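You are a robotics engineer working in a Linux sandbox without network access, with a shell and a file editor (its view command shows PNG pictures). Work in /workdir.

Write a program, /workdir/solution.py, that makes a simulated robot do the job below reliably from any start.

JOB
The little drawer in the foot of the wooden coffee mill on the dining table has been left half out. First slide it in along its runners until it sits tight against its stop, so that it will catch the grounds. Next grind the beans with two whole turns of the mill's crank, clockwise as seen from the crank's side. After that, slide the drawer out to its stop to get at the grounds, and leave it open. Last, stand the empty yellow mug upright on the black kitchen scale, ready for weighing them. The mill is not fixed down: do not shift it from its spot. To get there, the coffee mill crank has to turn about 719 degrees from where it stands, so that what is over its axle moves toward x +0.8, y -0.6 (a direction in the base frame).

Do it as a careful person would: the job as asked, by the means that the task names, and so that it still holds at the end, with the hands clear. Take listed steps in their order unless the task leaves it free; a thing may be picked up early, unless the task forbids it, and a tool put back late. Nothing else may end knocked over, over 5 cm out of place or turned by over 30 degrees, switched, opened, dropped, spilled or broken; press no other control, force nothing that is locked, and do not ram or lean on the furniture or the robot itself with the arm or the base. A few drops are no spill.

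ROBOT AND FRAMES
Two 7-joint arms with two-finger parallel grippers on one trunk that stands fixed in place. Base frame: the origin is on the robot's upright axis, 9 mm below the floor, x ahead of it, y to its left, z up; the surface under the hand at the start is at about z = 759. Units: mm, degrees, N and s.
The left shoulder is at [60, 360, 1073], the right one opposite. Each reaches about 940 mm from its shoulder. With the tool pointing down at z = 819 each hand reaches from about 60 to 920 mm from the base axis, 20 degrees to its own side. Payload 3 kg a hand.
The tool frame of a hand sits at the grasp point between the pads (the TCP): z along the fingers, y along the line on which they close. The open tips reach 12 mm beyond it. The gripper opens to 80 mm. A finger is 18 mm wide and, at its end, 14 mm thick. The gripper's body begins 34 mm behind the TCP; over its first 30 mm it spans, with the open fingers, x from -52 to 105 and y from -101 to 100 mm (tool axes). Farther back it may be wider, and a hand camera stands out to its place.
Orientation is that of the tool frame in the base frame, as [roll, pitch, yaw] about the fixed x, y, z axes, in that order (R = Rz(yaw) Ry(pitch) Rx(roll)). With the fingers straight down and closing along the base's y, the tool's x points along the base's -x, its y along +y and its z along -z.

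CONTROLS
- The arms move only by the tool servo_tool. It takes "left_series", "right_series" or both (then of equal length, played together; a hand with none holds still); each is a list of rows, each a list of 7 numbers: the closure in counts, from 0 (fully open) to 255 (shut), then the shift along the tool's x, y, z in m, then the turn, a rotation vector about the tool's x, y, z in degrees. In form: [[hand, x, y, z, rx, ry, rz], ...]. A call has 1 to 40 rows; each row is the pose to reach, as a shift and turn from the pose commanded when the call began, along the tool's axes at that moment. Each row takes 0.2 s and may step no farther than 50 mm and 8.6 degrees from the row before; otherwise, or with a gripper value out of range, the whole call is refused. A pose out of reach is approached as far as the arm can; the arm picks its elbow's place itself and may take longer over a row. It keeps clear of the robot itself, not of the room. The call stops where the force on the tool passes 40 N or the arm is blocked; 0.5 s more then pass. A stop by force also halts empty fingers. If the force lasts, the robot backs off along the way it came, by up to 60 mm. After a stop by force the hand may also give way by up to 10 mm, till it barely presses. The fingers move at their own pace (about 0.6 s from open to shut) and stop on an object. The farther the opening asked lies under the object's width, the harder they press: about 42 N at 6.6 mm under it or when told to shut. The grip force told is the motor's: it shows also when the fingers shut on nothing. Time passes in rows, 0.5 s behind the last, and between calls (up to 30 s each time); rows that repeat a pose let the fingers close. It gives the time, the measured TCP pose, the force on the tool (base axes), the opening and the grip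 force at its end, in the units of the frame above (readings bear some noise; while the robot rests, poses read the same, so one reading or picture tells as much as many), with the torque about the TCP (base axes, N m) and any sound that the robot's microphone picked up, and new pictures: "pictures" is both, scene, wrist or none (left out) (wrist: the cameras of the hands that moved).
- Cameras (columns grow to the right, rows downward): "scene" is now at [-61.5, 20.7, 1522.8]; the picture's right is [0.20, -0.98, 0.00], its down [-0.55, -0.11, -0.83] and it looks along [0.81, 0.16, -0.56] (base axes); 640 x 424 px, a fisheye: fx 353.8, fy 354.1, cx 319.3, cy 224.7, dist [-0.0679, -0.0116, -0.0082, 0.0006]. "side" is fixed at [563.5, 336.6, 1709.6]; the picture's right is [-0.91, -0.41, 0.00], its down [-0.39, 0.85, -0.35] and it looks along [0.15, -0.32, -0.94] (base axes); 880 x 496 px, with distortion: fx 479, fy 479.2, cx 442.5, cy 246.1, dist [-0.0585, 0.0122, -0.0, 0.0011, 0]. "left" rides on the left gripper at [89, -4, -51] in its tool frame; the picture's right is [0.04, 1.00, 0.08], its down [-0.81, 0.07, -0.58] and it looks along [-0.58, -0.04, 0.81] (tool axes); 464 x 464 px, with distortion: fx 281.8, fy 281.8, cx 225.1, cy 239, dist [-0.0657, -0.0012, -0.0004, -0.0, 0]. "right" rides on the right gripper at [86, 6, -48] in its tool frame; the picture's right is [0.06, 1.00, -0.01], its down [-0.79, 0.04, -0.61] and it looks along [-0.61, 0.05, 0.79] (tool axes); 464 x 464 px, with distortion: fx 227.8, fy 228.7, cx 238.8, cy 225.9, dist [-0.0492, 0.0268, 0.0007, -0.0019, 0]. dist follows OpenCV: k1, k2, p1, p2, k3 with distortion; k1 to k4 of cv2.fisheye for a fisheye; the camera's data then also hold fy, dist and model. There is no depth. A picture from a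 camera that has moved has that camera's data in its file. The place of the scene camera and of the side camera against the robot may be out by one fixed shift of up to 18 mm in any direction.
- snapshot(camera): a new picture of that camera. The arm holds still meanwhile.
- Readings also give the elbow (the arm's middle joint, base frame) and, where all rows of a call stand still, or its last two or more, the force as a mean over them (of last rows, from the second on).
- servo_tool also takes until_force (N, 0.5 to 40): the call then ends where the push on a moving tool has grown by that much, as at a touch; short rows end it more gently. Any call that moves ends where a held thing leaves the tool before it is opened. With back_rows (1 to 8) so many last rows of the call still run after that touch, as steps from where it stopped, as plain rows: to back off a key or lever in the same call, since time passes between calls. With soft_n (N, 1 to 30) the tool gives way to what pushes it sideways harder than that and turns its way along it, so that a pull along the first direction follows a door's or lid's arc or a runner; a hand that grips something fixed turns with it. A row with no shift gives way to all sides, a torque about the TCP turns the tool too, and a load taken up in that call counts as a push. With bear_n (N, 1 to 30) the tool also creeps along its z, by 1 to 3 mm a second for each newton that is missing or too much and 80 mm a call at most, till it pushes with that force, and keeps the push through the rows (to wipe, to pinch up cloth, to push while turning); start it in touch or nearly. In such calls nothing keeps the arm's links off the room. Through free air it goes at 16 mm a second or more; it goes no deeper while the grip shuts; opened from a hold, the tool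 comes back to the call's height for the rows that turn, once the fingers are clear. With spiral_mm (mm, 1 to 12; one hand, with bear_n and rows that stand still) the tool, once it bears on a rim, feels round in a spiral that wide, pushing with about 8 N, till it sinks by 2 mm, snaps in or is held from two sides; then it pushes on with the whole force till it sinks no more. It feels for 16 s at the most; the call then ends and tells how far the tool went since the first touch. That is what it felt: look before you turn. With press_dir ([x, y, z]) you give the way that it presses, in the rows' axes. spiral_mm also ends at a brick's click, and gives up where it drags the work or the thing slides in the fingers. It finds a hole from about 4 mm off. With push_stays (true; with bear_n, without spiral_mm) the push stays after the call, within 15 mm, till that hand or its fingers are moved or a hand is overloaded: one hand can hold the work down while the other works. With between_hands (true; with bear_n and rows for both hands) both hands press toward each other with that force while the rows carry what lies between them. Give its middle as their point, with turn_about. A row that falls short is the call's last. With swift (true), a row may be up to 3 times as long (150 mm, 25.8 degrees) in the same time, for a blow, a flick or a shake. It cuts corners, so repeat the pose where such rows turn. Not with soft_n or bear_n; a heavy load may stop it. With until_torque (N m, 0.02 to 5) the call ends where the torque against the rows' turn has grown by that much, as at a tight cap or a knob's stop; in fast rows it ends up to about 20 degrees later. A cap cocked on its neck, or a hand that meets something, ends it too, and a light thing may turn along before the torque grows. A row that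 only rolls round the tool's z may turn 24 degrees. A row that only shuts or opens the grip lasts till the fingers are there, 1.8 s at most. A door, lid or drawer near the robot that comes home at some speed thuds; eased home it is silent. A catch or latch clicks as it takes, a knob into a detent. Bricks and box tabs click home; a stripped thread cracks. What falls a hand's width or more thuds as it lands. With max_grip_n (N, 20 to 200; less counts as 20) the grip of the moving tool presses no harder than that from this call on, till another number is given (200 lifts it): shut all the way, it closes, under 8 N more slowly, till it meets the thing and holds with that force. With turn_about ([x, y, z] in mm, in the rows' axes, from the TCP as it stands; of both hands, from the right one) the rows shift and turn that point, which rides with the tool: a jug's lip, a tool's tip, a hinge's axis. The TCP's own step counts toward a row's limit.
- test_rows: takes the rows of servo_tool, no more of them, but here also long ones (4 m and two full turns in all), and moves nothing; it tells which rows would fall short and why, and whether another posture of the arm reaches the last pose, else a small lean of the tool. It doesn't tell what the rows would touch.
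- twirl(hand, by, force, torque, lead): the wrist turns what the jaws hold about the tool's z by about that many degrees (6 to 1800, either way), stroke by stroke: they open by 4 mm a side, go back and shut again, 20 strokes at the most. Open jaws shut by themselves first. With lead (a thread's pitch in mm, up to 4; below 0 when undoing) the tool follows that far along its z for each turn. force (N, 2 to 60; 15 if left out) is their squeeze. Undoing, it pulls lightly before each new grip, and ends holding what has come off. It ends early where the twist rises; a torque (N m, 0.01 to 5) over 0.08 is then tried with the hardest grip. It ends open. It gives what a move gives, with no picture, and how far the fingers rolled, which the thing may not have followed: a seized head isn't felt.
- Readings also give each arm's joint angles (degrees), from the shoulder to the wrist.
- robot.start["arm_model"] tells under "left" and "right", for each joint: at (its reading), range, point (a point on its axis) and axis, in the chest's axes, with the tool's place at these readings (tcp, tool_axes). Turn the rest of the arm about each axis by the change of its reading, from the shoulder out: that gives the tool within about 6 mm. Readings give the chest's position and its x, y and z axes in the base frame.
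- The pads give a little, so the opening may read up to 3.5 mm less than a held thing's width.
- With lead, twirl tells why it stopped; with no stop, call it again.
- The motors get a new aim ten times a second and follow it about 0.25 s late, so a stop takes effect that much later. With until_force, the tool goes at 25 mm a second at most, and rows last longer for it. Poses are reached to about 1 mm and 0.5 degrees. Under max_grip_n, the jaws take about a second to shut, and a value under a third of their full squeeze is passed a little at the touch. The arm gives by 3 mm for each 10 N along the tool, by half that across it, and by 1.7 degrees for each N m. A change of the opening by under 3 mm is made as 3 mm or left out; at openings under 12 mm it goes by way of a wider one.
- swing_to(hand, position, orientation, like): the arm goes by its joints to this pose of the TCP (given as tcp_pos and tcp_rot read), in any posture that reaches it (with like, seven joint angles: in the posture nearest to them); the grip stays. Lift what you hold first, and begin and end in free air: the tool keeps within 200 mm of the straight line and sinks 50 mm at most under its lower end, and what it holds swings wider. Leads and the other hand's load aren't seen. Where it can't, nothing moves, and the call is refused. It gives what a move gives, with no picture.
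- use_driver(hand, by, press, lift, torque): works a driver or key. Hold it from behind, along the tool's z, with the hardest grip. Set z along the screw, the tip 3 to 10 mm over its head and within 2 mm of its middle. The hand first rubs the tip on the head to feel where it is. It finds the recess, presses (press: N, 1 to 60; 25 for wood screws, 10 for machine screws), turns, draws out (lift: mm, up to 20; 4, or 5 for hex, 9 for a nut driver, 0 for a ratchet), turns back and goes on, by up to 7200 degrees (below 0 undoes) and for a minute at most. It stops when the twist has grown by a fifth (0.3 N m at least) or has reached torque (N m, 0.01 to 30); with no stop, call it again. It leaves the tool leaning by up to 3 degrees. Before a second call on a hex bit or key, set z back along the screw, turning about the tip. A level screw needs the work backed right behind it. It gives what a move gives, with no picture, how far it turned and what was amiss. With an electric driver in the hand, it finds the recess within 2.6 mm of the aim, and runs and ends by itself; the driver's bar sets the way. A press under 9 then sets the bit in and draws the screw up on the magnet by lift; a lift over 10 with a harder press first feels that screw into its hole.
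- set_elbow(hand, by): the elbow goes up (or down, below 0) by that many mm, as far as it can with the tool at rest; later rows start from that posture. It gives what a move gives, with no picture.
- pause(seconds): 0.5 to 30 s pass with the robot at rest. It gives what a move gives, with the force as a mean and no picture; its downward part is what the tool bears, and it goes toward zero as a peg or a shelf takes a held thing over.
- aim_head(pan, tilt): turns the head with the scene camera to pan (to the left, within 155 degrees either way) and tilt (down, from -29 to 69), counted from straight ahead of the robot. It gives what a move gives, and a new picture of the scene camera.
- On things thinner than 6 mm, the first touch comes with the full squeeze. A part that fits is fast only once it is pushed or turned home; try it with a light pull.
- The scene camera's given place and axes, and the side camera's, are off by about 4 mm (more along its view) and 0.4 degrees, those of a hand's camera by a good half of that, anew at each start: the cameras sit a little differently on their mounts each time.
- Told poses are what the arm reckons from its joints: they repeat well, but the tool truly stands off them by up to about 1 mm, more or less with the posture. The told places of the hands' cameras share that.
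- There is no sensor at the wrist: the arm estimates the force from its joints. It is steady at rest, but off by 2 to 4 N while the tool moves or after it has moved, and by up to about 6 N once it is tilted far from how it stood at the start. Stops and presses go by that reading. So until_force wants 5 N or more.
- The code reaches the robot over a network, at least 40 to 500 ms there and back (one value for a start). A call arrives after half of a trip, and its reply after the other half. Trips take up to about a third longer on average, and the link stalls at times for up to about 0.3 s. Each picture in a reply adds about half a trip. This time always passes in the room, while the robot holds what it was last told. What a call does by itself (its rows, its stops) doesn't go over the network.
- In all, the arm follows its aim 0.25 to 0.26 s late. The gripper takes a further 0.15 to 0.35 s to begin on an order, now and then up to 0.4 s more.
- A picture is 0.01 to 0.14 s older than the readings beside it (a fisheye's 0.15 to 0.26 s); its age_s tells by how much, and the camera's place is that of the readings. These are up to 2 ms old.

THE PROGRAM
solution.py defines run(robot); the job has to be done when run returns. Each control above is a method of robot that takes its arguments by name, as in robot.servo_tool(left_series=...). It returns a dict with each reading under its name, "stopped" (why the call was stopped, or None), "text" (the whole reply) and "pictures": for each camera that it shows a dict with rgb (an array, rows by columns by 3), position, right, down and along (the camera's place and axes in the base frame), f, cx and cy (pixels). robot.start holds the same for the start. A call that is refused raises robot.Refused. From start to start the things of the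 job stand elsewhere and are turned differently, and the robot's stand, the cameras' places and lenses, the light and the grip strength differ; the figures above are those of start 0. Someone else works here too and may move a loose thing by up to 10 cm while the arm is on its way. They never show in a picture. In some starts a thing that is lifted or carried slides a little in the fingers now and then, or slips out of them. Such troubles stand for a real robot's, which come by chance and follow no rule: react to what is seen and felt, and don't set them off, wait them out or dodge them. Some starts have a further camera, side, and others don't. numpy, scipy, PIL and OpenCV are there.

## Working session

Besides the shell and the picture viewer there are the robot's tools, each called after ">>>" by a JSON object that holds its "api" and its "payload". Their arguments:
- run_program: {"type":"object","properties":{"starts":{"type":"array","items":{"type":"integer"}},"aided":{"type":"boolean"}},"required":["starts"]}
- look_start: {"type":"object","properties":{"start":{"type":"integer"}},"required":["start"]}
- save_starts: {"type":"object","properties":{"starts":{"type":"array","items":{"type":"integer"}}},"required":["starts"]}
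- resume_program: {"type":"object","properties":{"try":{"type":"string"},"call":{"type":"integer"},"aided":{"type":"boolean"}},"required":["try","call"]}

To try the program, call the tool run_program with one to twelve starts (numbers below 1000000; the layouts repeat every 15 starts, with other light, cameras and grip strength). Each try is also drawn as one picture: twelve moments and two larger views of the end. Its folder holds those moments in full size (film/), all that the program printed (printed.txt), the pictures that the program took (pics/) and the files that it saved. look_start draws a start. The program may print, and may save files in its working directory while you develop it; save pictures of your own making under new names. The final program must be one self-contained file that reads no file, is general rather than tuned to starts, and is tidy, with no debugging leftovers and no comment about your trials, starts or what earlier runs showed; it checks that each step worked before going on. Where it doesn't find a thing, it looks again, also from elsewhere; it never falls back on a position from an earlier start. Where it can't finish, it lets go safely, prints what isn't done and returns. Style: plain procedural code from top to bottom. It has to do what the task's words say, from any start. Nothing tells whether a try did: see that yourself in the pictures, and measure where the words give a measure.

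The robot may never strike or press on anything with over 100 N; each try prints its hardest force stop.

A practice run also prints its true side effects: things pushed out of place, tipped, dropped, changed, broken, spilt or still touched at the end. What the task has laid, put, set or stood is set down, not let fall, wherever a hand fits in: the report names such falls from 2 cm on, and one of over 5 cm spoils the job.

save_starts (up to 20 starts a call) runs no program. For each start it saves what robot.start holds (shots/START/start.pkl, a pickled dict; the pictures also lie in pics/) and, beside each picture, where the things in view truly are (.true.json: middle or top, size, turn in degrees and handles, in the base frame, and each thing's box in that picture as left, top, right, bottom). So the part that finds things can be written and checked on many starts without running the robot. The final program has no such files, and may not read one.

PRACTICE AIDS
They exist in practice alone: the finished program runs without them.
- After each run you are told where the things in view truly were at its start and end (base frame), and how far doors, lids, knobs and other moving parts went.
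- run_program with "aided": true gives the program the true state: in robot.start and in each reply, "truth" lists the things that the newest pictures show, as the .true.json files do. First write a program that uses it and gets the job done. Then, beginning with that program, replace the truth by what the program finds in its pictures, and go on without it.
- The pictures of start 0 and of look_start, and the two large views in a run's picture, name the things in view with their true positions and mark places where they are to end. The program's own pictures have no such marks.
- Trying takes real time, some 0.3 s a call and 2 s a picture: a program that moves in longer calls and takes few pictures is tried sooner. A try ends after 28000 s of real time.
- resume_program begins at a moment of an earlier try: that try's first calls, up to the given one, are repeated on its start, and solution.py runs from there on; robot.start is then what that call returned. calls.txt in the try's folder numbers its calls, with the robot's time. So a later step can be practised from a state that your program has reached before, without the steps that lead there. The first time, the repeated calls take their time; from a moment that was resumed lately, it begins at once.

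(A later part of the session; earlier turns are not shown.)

```bash
cd /workdir && cat src/e_mug.py src/f_steps.py src/z_run.py dev/dbg.py
```

```text
# ---------------------------------------------------------------- moving the mug

def mug_points():
    """Points on the mug, from its foot."""
    mug = WORLD["mug"]
    wall = [circle(height * UP, UP, 39)[::3, :3] for height in (0, 45, 92)]
    return to_base(mug, np.vstack(wall + [[(58, 0, 19), (75, 0, 40), (76, 0, 65), (60, 0, 83)]])) - foot(mug)


def room_for_mill_work(spots):
    """How far the mug, stood on these spots, would be from the hands as they work the mill."""
    crank_way = [point for angle in (120, 245) for way in crank_stroke(angle, 999)[:3] for point in way]
    drawer_way = [at_knob(out) for out in range(-10, 110, 10)]
    ways = [("right", mill_tool(-90, 32), crank_way), ("left", mill_tool(180, 31), drawer_way),
            ("right", *hold_way("right")), ("left", *hold_way("left"))]
    swept = np.vstack([(at_mill(way)[:, None] + hand_points(hand, turn, 0)).reshape(-1, 3) for hand, turn, way in ways])
    points = mug_points()
    return cKDTree(swept).query(spots[..., None, :] + points[points[:, 2] > 30])[0].min(-1)


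def pinches(hand):
    """Ways to pinch the mug's wall from above: (cost, tool axes, the TCP's place from the mug's foot)."""
    mug = WORLD["mug"]
    ways = []
    for swing in range(-75, 76, 15):
        for tilt in (0, 8, 16, 24):
            for side in (1, -1):
                turn = tool(bearing(foot(mug) - SHOULDER[hand]) + swing, tilt)
                offset = (side * 37.5 * turn[:, 1] + 92 * UP) * mug["size"] - (18 - tilt / 4) * UP
                points = foot(mug) + offset + hand_points(hand, turn, 40)
                room = clearance(WORLD["mill"], points + np.arange(0, 90, 20)[:, None, None] * UP).min()
                from_handle = abs(wrapped(bearing(offset) - mug["yaw"]))
                cost = (tilt + abs(swing) / 10 + lack(room, 35) / 2 + lack(from_handle, 70) / 3
                        + 10 * (lack(room, 15) + lack(from_handle, 45) + lack(spare_reach(hand, foot(mug) + offset, turn), 0)))
                ways.append((cost, turn, offset))
    return sorted(ways, key=lambda way: way[0])


def table_spots(clear_of_mill_work):
    """Free spots on the table and their costs; the nearer to the left arm's reach, the better."""
    table = WORLD["table"]
    spots = grid(foot(WORLD["mill"]), (300, 560), 14).reshape(-1, 3)
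    spots = spots[(map_value(table, "edge", spots) > 58) & (map_value(table, "clutter", spots) > 60)]
    points = spots[:, None] + mug_points()
    room = np.min([clearance(WORLD["mill"], points), clearance(WORLD["scale"], points),
                   map_value(table, "clutter", points)], (0, 2))
    if clear_of_mill_work:
        room = np.minimum(room, room_for_mill_work(spots))
    from_left = np.linalg.norm((spots - SHOULDER["left"])[:, :2], axis=1)
    costs = lack(map_value(table, "edge", spots), 80) / 2 + lack(room, 45) / 2 + lack(750, from_left) / (6 if clear_of_mill_work else 1)
    return spots[room > 25], costs[room > 25]


def plan_carry(hand, spots, spot_costs):
    """The cheapest pinch and spot: (cost, tool axes, the TCP's place from the mug's foot, spot)."""
    plans = []
    for cost, turn, offset in pinches(hand)[:45]:
        points = spots[:, None] + offset + hand_points(hand, turn, 40)
        room = np.min([clearance(WORLD["mill"], points + lift * UP) for lift in (0, 50)], (0, 2))
        costs = (cost + spot_costs + np.linalg.norm(spots - foot(WORLD["mug"]), axis=1) / 40
                 + lack(map_value(WORLD["table"], "clutter", points).min(1), 60) / 6
                 + 10 * (lack(room, 20) + lack(spare_reach(hand, spots + offset, turn), 0)))
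        plans.append((costs.min(), turn, offset, spots[costs.argmin()]))
    return min(plans, key=lambda plan: plan[0])


def plan_way(hand, turn, offset, start, end):
    """A level curve for the mug's foot that keeps over the table and clear of the mill and the scale's button."""
    table, load = WORLD["table"], mug_points()
    both = np.vstack([load, offset + hand_points(hand, turn, 0)])
    share = np.linspace(0, 1, int(np.linalg.norm(end - start) / 14) + 2)[:, None]
    across = np.cross(UP, end - start)
    ways = np.array([start + (end - start) * share + across * (a * np.sin(np.pi * share) + b * np.sin(2 * np.pi * share))
                     for a in np.linspace(-0.5, 0.5, 21) for b in np.linspace(-0.2, 0.2, 9)])
    room = clearance(WORLD["mill"], ways[:, :, None] + both).min(2)
    from_button = np.linalg.norm((ways - to_base(WORLD["scale"], (-87, -55, 0)))[..., :2], axis=2)
    risk = (20 * lack(room, 15) + lack(room, 30) + lack(map_value(table, "edge", ways), 55) + lack(from_button, 55) / 3
            + 2 * lack(map_value(table, "clutter", ways[:, :, None] + load).min(2), 20)
            + 5 * lack(spare_reach(hand, ways + offset, turn), 0))
    costs = risk.sum(1) + np.linalg.norm(np.diff(ways, axis=1), axis=2).sum(1) / 5
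    return ways[costs.argmin()], room[costs.argmin()].min()


def pick_mug(robot, hand, turn, offset):
    """Pinch the mug's wall, unless it has been moved since it was last seen. Tells whether it is held."""
    set_opening(robot, hand, 40)
    travel(robot, hand, foot(WORLD["mug"]) + offset + 70 * UP, turn)
    found = sight(look(robot, hand), "mug")
    if shift_of(found) > 12:
        WORLD["mug"] = found or WORLD["mug"]
        return False
    WORLD["mug"].update(x=found["x"], y=found["y"])
    go(robot, hand, [foot(found) + offset + 42 * UP], turn, step=15)
    if follow(robot, hand, [foot(found) + offset], turn, step=5, until_force=9):
        return False
    set_opening(robot, hand, 0)
    DBG("pinched", READINGS[hand + "_width"], READINGS[hand + "_gripper_force"], np.round(READINGS[hand + "_ft_force"]))
    return 1.5 < READINGS[hand + "_width"] < 9


def set_mug_down(robot, hand, offset):
    """Lower the mug until it is felt to stand."""
    WORLD["mug"] = standing(dict(WORLD["mug"], **dict(zip("xyz", pose(hand)[0] - offset))))
    down = foot(WORLD["mug"]) + offset
    for force in (8, 12):
        if READINGS[hand + "_width"] > 1.5 and pose(hand)[0][2] > down[2] + 8:
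            stopped = follow(robot, hand, [down - 6 * UP], step=1.5, until_force=force)
            DBG("down", stopped and stopped[:18], np.round(pose(hand)[0] - down, 1))


def carry_mug(robot, hand, spots, spot_costs):
    """One attempt to stand the mug on the best of the spots. The caller looks where it has got to."""
    cost, turn, offset, spot = plan_carry(hand, spots, spot_costs)
    level = max(WORLD["mug"]["z"], spot[2]) + 18
    end = np.append(spot[:2], level)
    room = plan_way(hand, turn, offset, np.append(foot(WORLD["mug"])[:2], level), end)[1]
    DBG("plan", hand, round(cost), "az", round(bearing(-turn[:, 0])), "tilt", round(np.degrees(np.arccos(-turn[2, 2]))), np.round(offset), np.round(spot), round(room))
    if cost > 250:
        raise RuntimeError("there is no safe way to move the mug")
    park(robot, OTHER[hand])
    if pick_mug(robot, hand, turn, offset):
        way = plan_way(hand, turn, offset, np.append(foot(WORLD["mug"])[:2], level), end)[0] + offset
        stopped = follow(robot, hand, way[:1], turn, step=8) or follow(robot, hand, way[1:], turn, step=20)
        DBG("carried", stopped, READINGS[hand + "_width"])
        if not stopped and spot[2] > WORLD["mill"]["z"] + 9:
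            scale = sight(look(robot, "scene"), "scale")
            if scale and shift_of(scale) > 15:
                WORLD["scale"] = scale
                follow(robot, hand, [np.append(to_base(scale, PAN)[:2], level) + offset], turn, step=14)
        set_mug_down(robot, hand, offset)
    set_opening(robot, hand, 40)
    go(robot, hand, [pose(hand)[0] + 50 * UP], step=12)


# ---------------------------------------------------------------- the steps of the job

def see_mill(view):
    """Follow the mill's small shifts in a hand's picture; a large one calls for a new survey."""
    found = sight(view, "mill")
    if shift_of(found) > 15:
        raise RuntimeError("the mill isn't where it stood")
    WORLD["mill"] = found


def read_part(view, part, values):
    """The place of the drawer or the angle of the crank."""
    before = WORLD["mill"]
    WORLD["mill"] = best_value([view], before, part, values, part)
    try:
        see_mill(view)
    except RuntimeError:
        WORLD["mill"] = before
        raise
    mill = best_value([view], WORLD["mill"], part, values, part)
    WORLD["mill"] = fit(mill, [view], {"x": 3, "y": 3, "yaw": 3, part: 5}, reaches=(3, 2, 2))
    DBG("read " + part, round(edge_match(view, WORLD["mill"], part)[0], 2), mill=WORLD["mill"])
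    return WORLD["mill"][part]


def read_drawer(robot):
    view = look_at(robot, "left", at_mill([55, 0, 75]), WORLD["mill"]["yaw"] + 150, 20, 280)
    return read_part(view, "drawer", np.arange(-2, DRAWER_TRAVEL + 3, 1.0))


def read_crank(robot):
    view = look_at(robot, "right", at_mill([0, 60, 85]), WORLD["mill"]["yaw"] - 90, 30, 230)
    return read_part(view, "crank", WORLD["mill"]["crank"] + np.arange(-180, 180, 3.0))


def level_by_touch(top):
    """Fit the mill and the cameras' mounts again, now that the height of the mill's top has been felt."""
    mill, views = WORLD.pop("measurement")
    for _ in range(3):
        mill = fit(dict(mill, z=top - 125.7 * mill["size"]), views,
                   dict(x=5, y=5, yaw=2, size=0.03), ("left", "right"), reaches=(4, 3, 2))
    WORLD["mill"].update(z=mill["z"], size=mill["size"])
    WORLD["scale"]["z"] = mill["z"]
    WORLD["mug"] = standing(WORLD["mug"])
    DBG("levelled", mill=mill)


def hold_mill(robot, hand):
    """Press the mill down on the table with this hand until let_go_of_mill."""
    set_opening(robot, hand, 0)
    turn, way = hold_way(hand)
    travel(robot, hand, at_mill(way[0]), turn)
    see_mill(look(robot, hand))
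    go(robot, hand, at_mill(way[1:]), turn, step=12)
    WORLD["holder"] = hand
    servo(robot, hand, np.zeros((10, 6)), bear_n=25, push_stays=True, press_dir=(-UP @ turn).tolist())
    DBG("hold", hand, np.round(READINGS[hand + "_ft_force"]), hand=hand)
    top = pose(hand)[0][2] - 15.4
    if abs(top - to_base(WORLD["mill"], 125.7 * UP)[2]) > 9 or READINGS[hand + "_ft_force"][2] < 10:
        raise RuntimeError("the holding hand doesn't bear on the mill")
    if "measurement" in WORLD:
        level_by_touch(top)


def let_go_of_mill(robot):
    hand = WORLD.pop("holder")
    turn, way = hold_way(hand)
    follow(robot, hand, [pose(hand)[0] + 12 * UP], step=4)
    go(robot, hand, at_mill(way[1::-1]), turn, step=15)
    park(robot, hand)


def clear_the_way(robot):
    """Stand the mug aside if it is where the hands have to work the mill."""
    park(robot, "left", "right")
    if shift_of(sight(look(robot, "scene"), "mug")) < 15 and room_for_mill_work(foot(WORLD["mug"])) > 25:
        return
    for _ in range(6):
        hand = locate(robot, "mug")
        DBG("room", round(room_for_mill_work(foot(WORLD["mug"]))))
        if room_for_mill_work(foot(WORLD["mug"])) > 25:
            park(robot, hand)
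            return
        carry_mug(robot, hand, *table_spots(clear_of_mill_work=True))
    raise RuntimeError("the mug stays in the hands' way")


def shut_drawer(robot):
    clear_the_way(robot)
    hold_mill(robot, "right")
    set_opening(robot, "left", 0)
    out = read_drawer(robot)
    for force in (8, 15, 22, 30):
        turn = mill_tool(180, 30)
        travel(robot, "left", at_mill(at_knob(out + 14)), turn)
        follow(robot, "left", at_mill([at_knob(8)]), turn, step=5, until_force=force + 8)
        stopped = follow(robot, "left", at_mill([at_knob(-4 - force / 4)]), turn, step=1, until_force=force)
        DBG("pushed", stopped and stopped[:18], np.round(READINGS["left_ft_force"]), hand="left")
        go(robot, "left", [pose("left")[0] + 20 * axes(WORLD["mill"])[0]], step=10)
        out = read_drawer(robot)
        if out < (2.5 if stopped else 1):
            let_go_of_mill(robot)
            return
    raise RuntimeError("the drawer doesn't go in")


def watch_mug(robot):
    """Make sure with the head that nobody has put the mug where the cranking hand is going."""
    if shift_of(sight(look(robot, "scene"), "mug")) > 15:
        park(robot, "right")
        if shift_of(sight(look(robot, "scene"), "mug")) > 15:
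            raise RuntimeError("the mug has been moved")


def grind(robot):
    clear_the_way(robot)
    hold_mill(robot, "left")
    set_opening(robot, "right", 0)
    angle = read_crank(robot)
    goal = WORLD.setdefault("crank_goal", angle + 723)
    for _ in range(12):
        if angle > goal - 3:
            let_go_of_mill(robot)
            return
        watch_mug(robot)
        way_in, way_round, way_out, end = crank_stroke(angle, goal)
        turn = mill_tool(-90, 32)
        travel(robot, "right", at_mill(way_in[0]), turn)
        WORLD["mill"]["crank"] = (angle + end) / 2  # the next reading is counted within half a turn of this
        stopped = (follow(robot, "right", at_mill(way_in), turn, step=6, until_force=15)
                   or follow(robot, "right", at_mill(way_round), turn, step=7, until_force=30))
        DBG("stroke", end, stopped, np.round(READINGS["right_ft_force"]), hand="right")
        go(robot, "right", [pose("right")[0] + 30 * axes(WORLD["mill"])[1]] if stopped else at_mill(way_out), step=8)
        angle = read_crank(robot)
    raise RuntimeError("the crank doesn't get round")


def open_drawer(robot):
    clear_the_way(robot)
    hold_mill(robot, "right")
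    set_opening(robot, "left", 30)
    out = read_drawer(robot)
    for force in (8, 15, 22, 30):
        turn, bite = mill_tool(180, 31), np.clip(10 + out, 10, 16)  # the hand's body must keep off the mill
        travel(robot, "left", at_mill(at_knob(out + 12)), turn)
        follow(robot, "left", at_mill([at_knob(out - bite)]), turn, step=4, until_force=10)
        set_opening(robot, "left", 0)
        DBG("gripped", READINGS["left_width"], np.round(READINGS["left_ft_force"]), hand="left")
        stopped = None
        if READINGS["left_width"] > 4:
            here, outward = pose("left")[0], axes(WORLD["mill"])[0] * WORLD["mill"]["size"]
            to_go = DRAWER_TRAVEL - out
            follow(robot, "left", [here + outward * max(to_go - 8, 0)], step=5, until_force=force + 8)
            stopped = follow(robot, "left", [here + outward * (to_go + 6 + force / 4)], step=1, until_force=force)
            DBG("pulled", stopped and stopped[:18], READINGS["left_width"], np.round(READINGS["left_ft_force"]), hand="left")
        felt_stop = stopped and READINGS["left_width"] > 4
        set_opening(robot, "left", 30)
        go(robot, "left", [pose("left")[0] - 40 * turn[:, 2]], step=10)
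        out = read_drawer(robot)
        if out > DRAWER_TRAVEL - (3 if felt_stop else 1):
            let_go_of_mill(robot)
            return
    raise RuntimeError("the drawer doesn't come out")


def mug_onto_scale(robot):
    for _ in range(10):
        locate(robot, "mug")
        if np.linalg.norm(foot(WORLD["mug"]) - to_base(WORLD["scale"], PAN)) < 25:
            return
        if plan_carry("left", to_base(WORLD["scale"], [PAN]), 0)[0] < 50 or nearer_hand("mug") == "left":
            locate(robot, "scale")
            carry_mug(robot, "left", to_base(WORLD["scale"], [PAN]), 0)
        else:
            carry_mug(robot, "right", *table_spots(clear_of_mill_work=False))
    raise RuntimeError("the mug doesn't get onto the scale")


def leave_drawer_open(robot):
    park(robot, "right")
    if read_drawer(robot) < DRAWER_TRAVEL - 4:
        open_drawer(robot)
        mug_onto_scale(robot)


def withdraw(robot):
    """Let go of everything and take the hands clear, the one that steadies the mill last."""
    for hand in sorted(SHOULDER, key=lambda hand: hand == WORLD.get("holder")):
        try:
            point, turn = pose(hand)
            if hand == WORLD.get("holder"):
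                let_go_of_mill(robot)
            elif point[2] < WORLD["mill"]["z"] + 150:
                if READINGS[hand + "_width"] > 2:
                    set_opening(robot, hand, 30)
                follow(robot, hand, [point - 50 * turn[:, 2]], step=5, until_force=15)
            park(robot, hand)
        except (RuntimeError, robot.Refused) as trouble:
            print(f"The {hand} hand isn't clear: {trouble}")


def run(robot):
    note(robot.start)
    for hand in SHOULDER:
        picture, (point, turn) = robot.start["pictures"][hand], pose(hand)
        LENS[hand] = (picture["position"] - point) @ turn, picture["along"] @ turn
    for kind in ("mill", "mug", "scale"):
        WORLD[kind] = dict(kind=kind, x=0.0, y=0.0, z=TABLE_GUESS, yaw=0.0, size=1.0)
    WORLD["mill"].update(yaw=135.0, drawer=DRAWER_TRAVEL / 2, crank=0.0)  # drawer and crank both face the robot

    steps = [("shut the drawer", shut_drawer), ("turn the crank twice", grind), ("open the drawer", open_drawer),
             ("stand the mug on the scale", mug_onto_scale), ("check that the drawer is open", leave_drawer_open)]
    for _ in range(6):
        try:
            survey(robot)
            while steps:
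                steps[0][1](robot)
                print("Done:", steps.pop(0)[0])
        except (RuntimeError, robot.Refused) as trouble:
            print("Trouble:", trouble)
            DBG("TROUBLE", trouble)
        withdraw(robot)
        if not steps:
            return
    print("Not done:", ", ".join(name for name, _ in steps))


# ---- development only
import pickle as _pk
_L=open('log.txt','w');_T={};_R={};_V=[]
def _true(kind):
    if kind=='mill' and 'coffee mill crank' in _T:
        c=_T['coffee mill crank'];a=unit(np.array(c['axis']));C=np.array(c['pivot'])+50*a-95*UP
        return dict(x=C[0],y=C[1],z=C[2],yaw=bearing(a)+90,crank=c['now'],drawer=_T.get('coffee mill drawer',{}).get('now',0),size=1)
    if kind=='mug' and 'mug' in _T:
        m=_T['mug'];C=np.array(m['centre'])-19.5*heading(m['yaw']);return dict(x=C[0],y=C[1],z=m['foot_top_z'][0],yaw=m['yaw'],size=1,tilt=m['tilt'])
    if kind=='scale' and 'kitchen scale pan' in _T:
        m=_T['kitchen scale pan'];C=np.array(m['top'])-18*heading(m['yaw']+90);return dict(x=C[0],y=C[1],z=C[2]-18,yaw=m['yaw']+90,size=1)
def DBG(*a,hand=None,**things):
    out=[f"{READINGS.get('time',0):.0f}s",*a]
    for kind,t in things.items():
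        keys=['x','y','z','yaw']+(['drawer','crank'] if kind=='mill' else []);tr=_true(kind)
        out.append(' '.join(f"{k}={t[k]:.1f}"+(f"({wrapped(t[k]-tr[k]):+.1f})" if tr else '') for k in keys)+f" size={t['size']:.3f}"+(f" tilt={tr['tilt']}" if tr and 'tilt' in tr else ''))
    if hand:
        m=_true('mill') or WORLD['mill'];out.append('tcp '+str(np.round((pose(hand)[0]-foot(m))@axes(m).T,1)))
    print(*out,file=_L,flush=True)
_look=look
def look(robot,camera):
    r=robot.snapshot(camera=camera)
    _T.update({t['name']:t for t in r.get('truth') or [] if t['name']!='mug' or t['centre'][0]<1010})
    _V.append((camera,r['pictures'][camera],{k:dict(WORLD[k]) for k in('mill','mug','scale')},{k:_true(k) for k in('mill','mug','scale')},{k:v.copy() for k,v in MOUNT.items()},None if camera=='scene' else pose(camera)))
    return make_view(camera,r['pictures'][camera])
_run=run
def run(robot):
    try:_run(robot)
    finally:_pk.dump(_V,open('views.pkl','wb'))

_servo=servo
def servo(robot,hand,steps,**o):
    r=_servo(robot,hand,steps,**o)
    t=READINGS['text'];k=[l for l in t.splitlines() if 'sound' in l.lower() or 'short' in l.lower() or 'reach' in l.lower()]
    if k or (r and 'as much as was asked' not in r): DBG('!!',hand,r,k)
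    return r
```

```bash
cd /workdir && for s in 3 8; do echo == $s; cut -c1-260 runs/013_start$s/log.txt | grep -v '^[0-9]*s sight'; done
```

```text
== 3
7s head mill 0 0.38 x=811.5(+7.4) y=12.5(+8.9) z=743.5(-2.5) yaw=134.6(-0.8) drawer=32.5(-1.7) crank=0.0(-1.4) size=1.000
25s swung right [-24. -26.   6. 141.   3.  65. -20.] [ -1. -27. -14. 141.  -7.  65. -11.] [ -0. -27. -15. 140.  -7.  66. -11.]
38s swung left [-28. -26.  10. 140.   5.  66. -21.] [ -4. -26. -11. 141.  -6.  65. -12.] [ -4. -27. -12. 141.  -6.  65. -12.]
38s measure [0.57 0.51 0.52 0.54 0.54 0.6 ] x=803.4(-0.7) y=4.0(+0.4) z=745.6(-0.4) yaw=135.6(+0.2) drawer=34.2(+0.0) crank=1.5(+0.1) size=1.005
38s head scale 0 0.67 x=750.7(-2.4) y=297.6(+2.5) z=745.6(-0.4) yaw=5.6(-0.4) size=1.000
38s head mug 0 0.44 x=700.3(-5.0) y=-216.4(-1.4) z=745.6(-0.4) yaw=108.0(-4.0) size=1.000 tilt=0
53s room 3
53s plan right 18 az 13 tilt 0 [  8. -36.  73.] [ 635. -262.  746.] 82
69s pinched 5.1 36.4 [-1.  0.  2.]
72s carried None 5.1
76s down stopped in row 15  [ 0.7 -0.4  0.8]
82s room 46
98s hold right [-11.  -3.  26.] tcp [-37.7  45.  140.5]
98s levelled x=803.4(-0.7) y=4.0(+0.4) z=744.1(-1.9) yaw=135.6(+0.2) drawer=34.2(+0.0) crank=1.5(+0.1) size=1.011
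106s read drawer 0.5 x=804.2(+0.1) y=3.5(-0.1) z=744.1(-1.9) yaw=135.5(+0.1) drawer=33.9(-0.3) crank=1.5(-0.2) size=1.011
118s pushed stopped in row 13  [-0. -0.  4.] tcp [86.3 -0.1 38.2]
123s read drawer 0.37 x=804.3(+0.2) y=2.7(-0.9) z=744.1(-1.9) yaw=135.3(-0.1) drawer=0.5(+0.5) crank=1.5(-0.6) size=1.011
147s !! left stopped in row 3 (left hand): the force on the tool passed its limit at 40 N (the readings are from after the stop); the commanded pose is now the measured one []
147s hold left [-1. -2.  3.] tcp [ 43.7 -38.1 141.4]
147s TROUBLE the holding hand doesn't bear on the mill
155s head mill 0 0.36 x=820.4(+16.3) y=12.5(+8.8) z=735.1(-10.9) yaw=136.1(+0.7) drawer=0.5(+0.5) crank=1.5(-0.7) size=1.011
176s swung right [-27. -26.   9. 140.   4.  65. -21.] [ -1. -27. -15. 140.  -7.  66. -11.] [ -0. -27. -15. 140.  -7.  66. -11.]
191s swung left [-25. -26.   7. 141.   4.  65. -20.] [ -4. -26. -12. 141.  -6.  65. -12.] [ -4. -27. -12. 141.  -6.  65. -12.]
191s measure [0.59 0.5  0.55 0.52 0.52 0.6 ] x=803.5(-0.6) y=4.2(+0.6) z=746.6(+0.6) yaw=135.5(+0.1) drawer=0.1(+0.1) crank=2.2(-0.0) size=1.003
191s head scale 0 0.67 x=751.7(-1.4) y=297.5(+2.4) z=746.6(+0.6) yaw=5.3(-0.7) size=1.000
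191s head mug 0 0.48 x=632.9(-4.1) y=-267.1(-0.8) z=746.6(+0.6) yaw=108.0(-3.0) size=0.987 tilt=0
213s hold left [-5. -1. 25.] tcp [ 44.1 -38.1 141.1]
213s levelled x=803.3(-0.8) y=4.1(+0.5) z=745.1(-0.9) yaw=135.5(+0.1) drawer=0.1(+0.1) crank=2.2(-0.0) size=1.008
221s read crank 0.44 x=803.5(-0.6) y=4.1(+0.5) z=745.1(-0.9) yaw=135.6(+0.2) drawer=0.1(+0.1) crank=2.4(-0.1) size=1.008
236s stroke 130.0 None [ 0. -4. -2.] tcp [11.8 85.9 59.8]
241s read crank 0.34 x=803.5(-0.6) y=4.1(+0.5) z=745.1(-0.9) yaw=136.0(+0.6) drawer=0.1(+0.1) crank=132.5(+0.6) size=1.008
257s stroke 254.99999999999997 None [-5.  1.  0.] tcp [ 13.1  86.9 123.6]
262s read crank 0.45 x=803.8(-0.3) y=4.1(+0.5) z=745.1(-0.9) yaw=135.5(+0.1) drawer=0.1(+0.1) crank=253.6(+0.4) size=1.008
282s stroke 490.0 None [ 0. -3.  0.] tcp [12.3 85.4 60.5]
288s read crank 0.36 x=803.7(-0.4) y=4.4(+0.8) z=745.1(-0.9) yaw=135.8(+0.4) drawer=0.1(+0.1) crank=492.8(+0.1) size=1.008
304s stroke 615.0 None [-3.  2.  0.] tcp [ 13.6  86.5 123.3]
310s read crank 0.43 x=803.9(-0.2) y=4.1(+0.4) z=745.1(-0.9) yaw=135.5(+0.1) drawer=0.1(+0.1) crank=613.4(+0.7) size=1.008
324s stroke 725.3631393232271 None [-3.  1.  1.] tcp [-55.   85.7 114.7]
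330s read crank 0.45 x=803.7(-0.4) y=4.2(+0.6) z=745.1(-0.9) yaw=135.7(+0.3) drawer=0.1(+0.1) crank=725.7(+1.5) size=1.008
355s !! right stopped in row 3 (right hand): the force on the tool passed its limit at 40 N (the readings are from after the stop); the commanded pose is now the measured one []
355s hold right [-3. -0.  2.] tcp [-37.7  44.8 140.3]
355s TROUBLE the holding hand doesn't bear on the mill
364s head mill 0 0.37 x=816.3(+12.2) y=13.4(+9.8) z=738.3(-7.7) yaw=135.7(+0.3) drawer=0.1(+0.1) crank=725.7(+1.5) size=1.008
384s swung right [-22. -26.   4. 140.   2.  65. -19.] [ -1. -27. -15. 141.  -8.  65. -11.] [ -0. -27. -15. 140.  -7.  66. -11.]
396s swung left [-28. -26.  10. 141.   5.  65. -21.] [ -4. -26. -12. 141.  -6.  65. -12.] [ -4. -27. -12. 141.  -6.  65. -12.]
396s measure [0.58 0.51 0.57 0.52 0.52 0.58] x=803.7(-0.4) y=4.0(+0.3) z=745.6(-0.4) yaw=135.4(+0.0) drawer=0.1(+0.1) crank=724.2(+0.0) size=1.007
396s head scale 0 0.66 x=752.0(-1.1) y=297.1(+2.0) z=745.6(-0.4) yaw=5.7(-0.3) size=1.000
396s head mug 0 0.48 x=633.2(-3.8) y=-268.3(-2.1) z=745.6(-0.4) yaw=108.0(-3.0) size=0.987 tilt=0
421s hold right [-7. -2. 25.] tcp [-38.   45.4 140.3]
421s levelled x=803.6(-0.5) y=3.9(+0.3) z=743.6(-2.4) yaw=135.4(+0.0) drawer=0.1(+0.1) crank=724.2(+0.0) size=1.014
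429s read drawer 0.36 x=804.2(+0.1) y=3.1(-0.5) z=743.6(-2.4) yaw=135.2(-0.3) drawer=0.1(+0.1) crank=724.2(+0.0) size=1.014
438s gripped 13.2 [0. 3. 3.] tcp [76.  -0.9 37.7]
444s pulled stopped in row 13  13.2 [ 4. -2.  4.] tcp [141.1  -0.5  37.7]
451s read drawer 0.51 x=804.6(+0.7) y=2.8(-1.1) z=743.6(-2.4) yaw=135.4(-0.4) drawer=66.1(+1.1) crank=724.2(-0.2) size=1.014
474s plan left 33 az -77 tilt 16 [-36.  -8.  77.] [770. 296. 762.] 36
489s pinched 5.1 36.3 [ 2. -0.  3.]
501s carried None 5.1
506s down stopped in row 18  [0.2 0.6 0.4]
517s read drawer 0.5 x=804.4(+0.5) y=2.9(-1.0) z=743.6(-2.4) yaw=135.5(-0.3) drawer=65.7(+0.7) crank=724.2(-0.2) size=1.014
523s swung left [-42. -28.  22. 141.  12.  66. -27.] [ -4. -26. -11. 140.  -6.  66. -12.] [ -4. -27. -12. 141.  -6.  65. -12.]
== 8
7s head mill 0 0.36 x=760.0(-2.8) y=21.6(-20.3) z=740.9(-2.1) yaw=134.9(-0.9) drawer=32.5(+6.7) crank=0.0(-1.4) size=1.000
26s swung right [-28. -27.  10. 141.   5.  66. -21.] [ -3. -26. -13. 140.  -6.  66. -12.] [ -3. -27. -13. 141.  -6.  65. -12.]
42s swung left [-34. -26.  15. 140.   7.  66. -23.] [ -6. -26. -10. 141.  -5.  65. -13.] [ -6. -26. -10. 140.  -5.  65. -13.]
42s measure [0.45 0.48 0.47 0.48 0.46 0.55] x=764.0(+1.1) y=41.6(-0.3) z=746.8(+3.8) yaw=135.7(-0.1) drawer=25.9(+0.1) crank=1.4(+0.0) size=0.989
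42s head scale 0 0.63 x=710.4(+0.8) y=350.1(-4.6) z=746.8(+3.8) yaw=-16.3(-1.3) size=1.000
42s head mug 0 0.37 x=809.2(-1.3) y=-155.9(+2.1) z=746.8(+3.8) yaw=42.0(+0.0) size=1.000 tilt=0
58s room 10
58s plan right 19 az 15 tilt 0 [ 10. -36.  73.] [ 596. -252.  747.] 58
74s pinched 4.9 41.5 [-0.  2.  3.]
80s carried None 4.7
84s down stopped in row 14  [ 0.3 -1.3  1.9]
90s room 44
105s hold right [-7. -2. 25.] tcp [-39.2  44.4 141.8]
105s levelled x=763.7(+0.9) y=41.6(-0.2) z=744.0(+1.0) yaw=135.7(-0.1) drawer=25.9(+0.1) crank=1.4(+0.0) size=0.998
112s read drawer 0.38 x=763.8(+1.0) y=40.7(-1.1) z=744.0(+1.0) yaw=135.4(-0.4) drawer=26.4(+0.6) crank=1.4(-0.2) size=0.998
124s pushed stopped in row 11  [-0.  2. -0.] tcp [85.1 -1.7 40.5]
130s read drawer 0.28 x=763.5(+0.7) y=41.1(-0.7) z=744.0(+1.0) yaw=135.2(-0.6) drawer=-0.6(-0.6) crank=1.4(-0.8) size=0.998
160s hold left [-8.  2. 25.] tcp [ 40.9 -38.5 141.7]
166s read crank 0.34 x=764.3(+1.4) y=41.0(-0.8) z=744.0(+1.0) yaw=135.1(-0.7) drawer=-0.6(-0.6) crank=1.4(-1.1) size=0.998
182s stroke 129.99999999999994 None [ 1. -1. -2.] tcp [11.6 83.8 61.7]
188s read crank 0.38 x=763.9(+1.1) y=40.9(-1.0) z=744.0(+1.0) yaw=135.6(-0.2) drawer=-0.6(-0.6) crank=132.3(-0.7) size=0.998
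204s stroke 255.00000000000003 None [1. 0. 1.] tcp [ 12.2  86.  124. ]
210s read crank 0.43 x=764.6(+1.8) y=40.8(-1.1) z=744.0(+1.0) yaw=135.1(-0.7) drawer=-0.6(-0.6) crank=254.4(+0.1) size=0.998
232s stroke 490.0 None [ 2. -1. -1.] tcp [10.1 84.5 61.1]
239s read crank 0.34 x=764.6(+1.5) y=41.1(-0.5) z=744.0(+1.0) yaw=135.5(+0.1) drawer=-0.6(-0.6) crank=489.9(-1.0) size=0.998
256s stroke 615.0 None [-2.  3.  0.] tcp [ 12.5  84.9 124.6]
262s read crank 0.45 x=764.6(+1.5) y=40.9(-0.7) z=744.0(+1.0) yaw=135.2(-0.2) drawer=-0.6(-0.6) crank=613.1(+0.5) size=0.998
277s stroke 724.4270881128407 None [1. 2. 2.] tcp [-55.5  84.3 116.5]
283s read crank 0.36 x=764.6(+1.5) y=40.7(-0.9) z=744.0(+1.0) yaw=135.1(-0.3) drawer=-0.6(-0.6) crank=722.1(-1.4) size=0.998
313s !! right stopped in row 3 (right hand): the force on the tool passed its limit at 40 N (the readings are from after the stop); the commanded pose is now the measured one []
313s hold right [0. 1. 1.] tcp [-39.3  43.8 141.8]
313s TROUBLE the holding hand doesn't bear on the mill
322s head mill 0 0.36 x=750.5(-12.3) y=22.9(-18.9) z=747.1(+4.1) yaw=134.6(-1.2) drawer=-0.6(-0.6) crank=722.1(-1.4) size=0.998
344s swung right [-32. -27.  13. 140.   6.  66. -23.] [ -4. -26. -12. 140.  -6.  66. -12.] [ -3. -27. -13. 141.  -6.  65. -12.]
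358s swung left [-30. -27.  12. 141.   6.  65. -22.] [ -6. -26. -10. 141.  -5.  65. -13.] [ -6. -26. -10. 140.  -5.  65. -13.]
358s measure [0.46 0.47 0.5  0.47 0.44 0.52] x=764.4(+1.5) y=41.9(+0.0) z=746.4(+3.4) yaw=135.9(+0.1) drawer=-0.1(-0.1) crank=723.5(+0.0) size=0.993
358s head scale 0 0.63 x=712.5(+2.8) y=348.9(-5.8) z=746.4(+3.4) yaw=-16.4(-1.4) size=1.000
358s head mug 0 0.43 x=601.3(+5.3) y=-254.2(+0.3) z=746.4(+3.4) yaw=54.0(+10.0) size=0.989 tilt=0
383s hold right [-7. -0. 25.] tcp [-38.5  43.4 141.9]
383s levelled x=764.2(+1.3) y=41.9(+0.1) z=743.6(+0.6) yaw=135.9(+0.1) drawer=-0.1(-0.1) crank=723.5(+0.0) size=1.003
391s read drawer 0.27 x=764.8(+1.9) y=41.1(-0.8) z=743.6(+0.6) yaw=135.5(-0.3) drawer=-0.5(-0.5) crank=723.5(-0.1) size=1.003
402s gripped 13.0 [2. 1. 0.] tcp [72.7 -1.1 39.4]
408s pulled stopped in row 10  13.0 [ 4. -2. -1.] tcp [138.2  -1.2  39.5]
415s read drawer 0.44 x=765.0(+2.2) y=40.4(-1.5) z=743.6(+0.6) yaw=135.5(-0.3) drawer=66.4(+1.4) crank=723.5(-0.2) size=1.003
439s plan left 20 az -94 tilt 0 [-38.   3.  75.] [727. 351. 762.] 33
456s pinched 5.7 41.1 [-1.  1.  2.]
470s carried None 5.7
474s down stopped in row 15  [ 0.5 -0.9  1.7]
487s read drawer 0.45 x=765.1(+2.3) y=40.7(-1.1) z=743.6(+0.6) yaw=135.8(-0.0) drawer=65.9(+0.9) crank=723.5(-0.2) size=1.003
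493s swung left [-43. -28.  23. 140.  12.  66. -27.] [ -6. -26. -10. 141.  -5.  65. -13.] [ -6. -26. -10. 140.  -5.  65. -13.]
```

```bash
cd /workdir && for s in 2 5 6 9; do echo == $s; grep -E '!!|swung|hold|TROUBLE|carried|down' runs/013_start$s/log.txt | cut -c1-240; done; ls runs/013_start3
```

```text
== 2
24s swung right [-36. -27.  17. 141.   8.  66. -24.] [ -8. -26.  -8. 140.  -4.  65. -14.] [ -8. -26.  -8. 140.  -4.  65. -14.]
41s swung left [-29. -26.  11. 140.   5.  65. -21.] [ -4. -26. -11. 140.  -6.  65. -12.] [ -4. -26. -12. 140.  -6.  65. -12.]
86s carried None 4.3
90s down stopped in row 17  [0.7 0.2 0.4]
110s hold right [-4.  4. 24.] tcp [-38.1  43.2 141. ]
158s hold left [-5.  1. 25.] tcp [ 43.4 -38.4 141.6]
286s hold right [-9.  2. 25.] tcp [-37.8  43.1 141. ]
343s carried None 5.5
347s down stopped in row 17  [0.3 0.6 1.3]
378s carried None 4.3
381s down stopped in row 6 ( [ 0.7  0.7 15.2]
382s down stopped in row 7 ( [ 0.8  0.9 14.7]
396s swung left [-28. -27.   9. 141.   5.  65. -21.] [ -4. -26. -11. 141.  -6.  65. -12.] [ -4. -26. -12. 140.  -6.  65. -12.]
== 5
23s swung right [-31. -26.  12. 140.   6.  66. -22.] [ -7. -26.  -9. 141.  -5.  65. -13.] [ -6. -26. -10. 141.  -5.  65. -13.]
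37s swung left [-28. -27.   9. 141.   5.  65. -21.] [ -6. -26. -10. 141.  -5.  65. -13.] [ -5. -26. -11. 141.  -5.  65. -13.]
62s hold right [-10.   0.  24.] tcp [-37.   44.3 140.9]
114s hold left [-8.  0. 25.] tcp [ 43.1 -37.9 142. ]
262s hold right [-10.  -1.  25.] tcp [-38.4  43.  141. ]
327s carried None 5.2
331s down stopped in row 17  [ 0.3 -1.   0.5]
366s carried None 4.9
368s down stopped in row 5 ( [ 0.7 -1.2 16.9]
370s down stopped in row 7 ( [ 0.9 -1.4 16.5]
385s swung left [-28. -26.  10. 141.   5.  65. -21.] [ -5. -26. -11. 141.  -5.  65. -13.] [ -5. -26. -11. 141.  -5.  65. -13.]
== 6
24s swung right [-28. -26.  10. 141.   5.  64. -22.] [ -5. -26. -11. 140.  -5.  66. -13.] [ -5. -26. -11. 141.  -5.  65. -13.]
41s swung left [-26. -26.   8. 140.   4.  66. -20.] [ -4. -26. -12. 140.  -6.  66. -12.] [ -4. -26. -12. 141.  -6.  65. -12.]
76s carried None 5.3
80s down stopped in row 16  [ 0.5 -0.9  0.4]
102s hold right [-8. -0. 25.] tcp [-38.3  45.4 140.9]
156s hold left [-8.  5. 25.] tcp [ 45.2 -38.  140.9]
308s hold right [-9. -0. 25.] tcp [-39.   46.4 140.8]
378s carried None 4.3
382s down stopped in row 16  [ 0.4 -0.6  1.1]
446s carried None 6.0
450s down stopped in row 15  [0.4 1.  1.9]
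== 9
26s swung right [-26. -26.   8. 141.   4.  65. -20.] [ -5. -26. -11. 141.  -6.  65. -12.] [ -5. -26. -11. 141.  -5.  65. -13.]
39s swung left [-27. -26.   9. 140.   4.  66. -21.] [ -5. -26. -11. 141.  -5.  65. -13.] [ -5. -26. -11. 141.  -5.  65. -13.]
66s carried None 5.9
70s down stopped in row 16  [ 0.7 -0.6  1.7]
88s hold right [-11.   0.  26.] tcp [-39.5  43.9 140.3]
136s hold left [-10.   3.  25.] tcp [ 43.8 -38.2 141.3]
267s hold right [-10.  -2.  26.] tcp [-39.5  44.  140.2]
329s carried None 5.9
333s down stopped in row 16  [-0.3 -0.8  0.9]
366s carried None 4.4
370s down stopped in row 16  [-0.1 -0.9  1. ]
385s swung left [-31. -26.  13. 140.   6.  65. -23.] [ -5. -26. -11. 141.  -5.  65. -13.] [ -5. -26. -11. 141.  -5.  65. -13.]
calls.txt
film
film.png
log.txt
pics
printed.txt
solution.py
views.pkl
```

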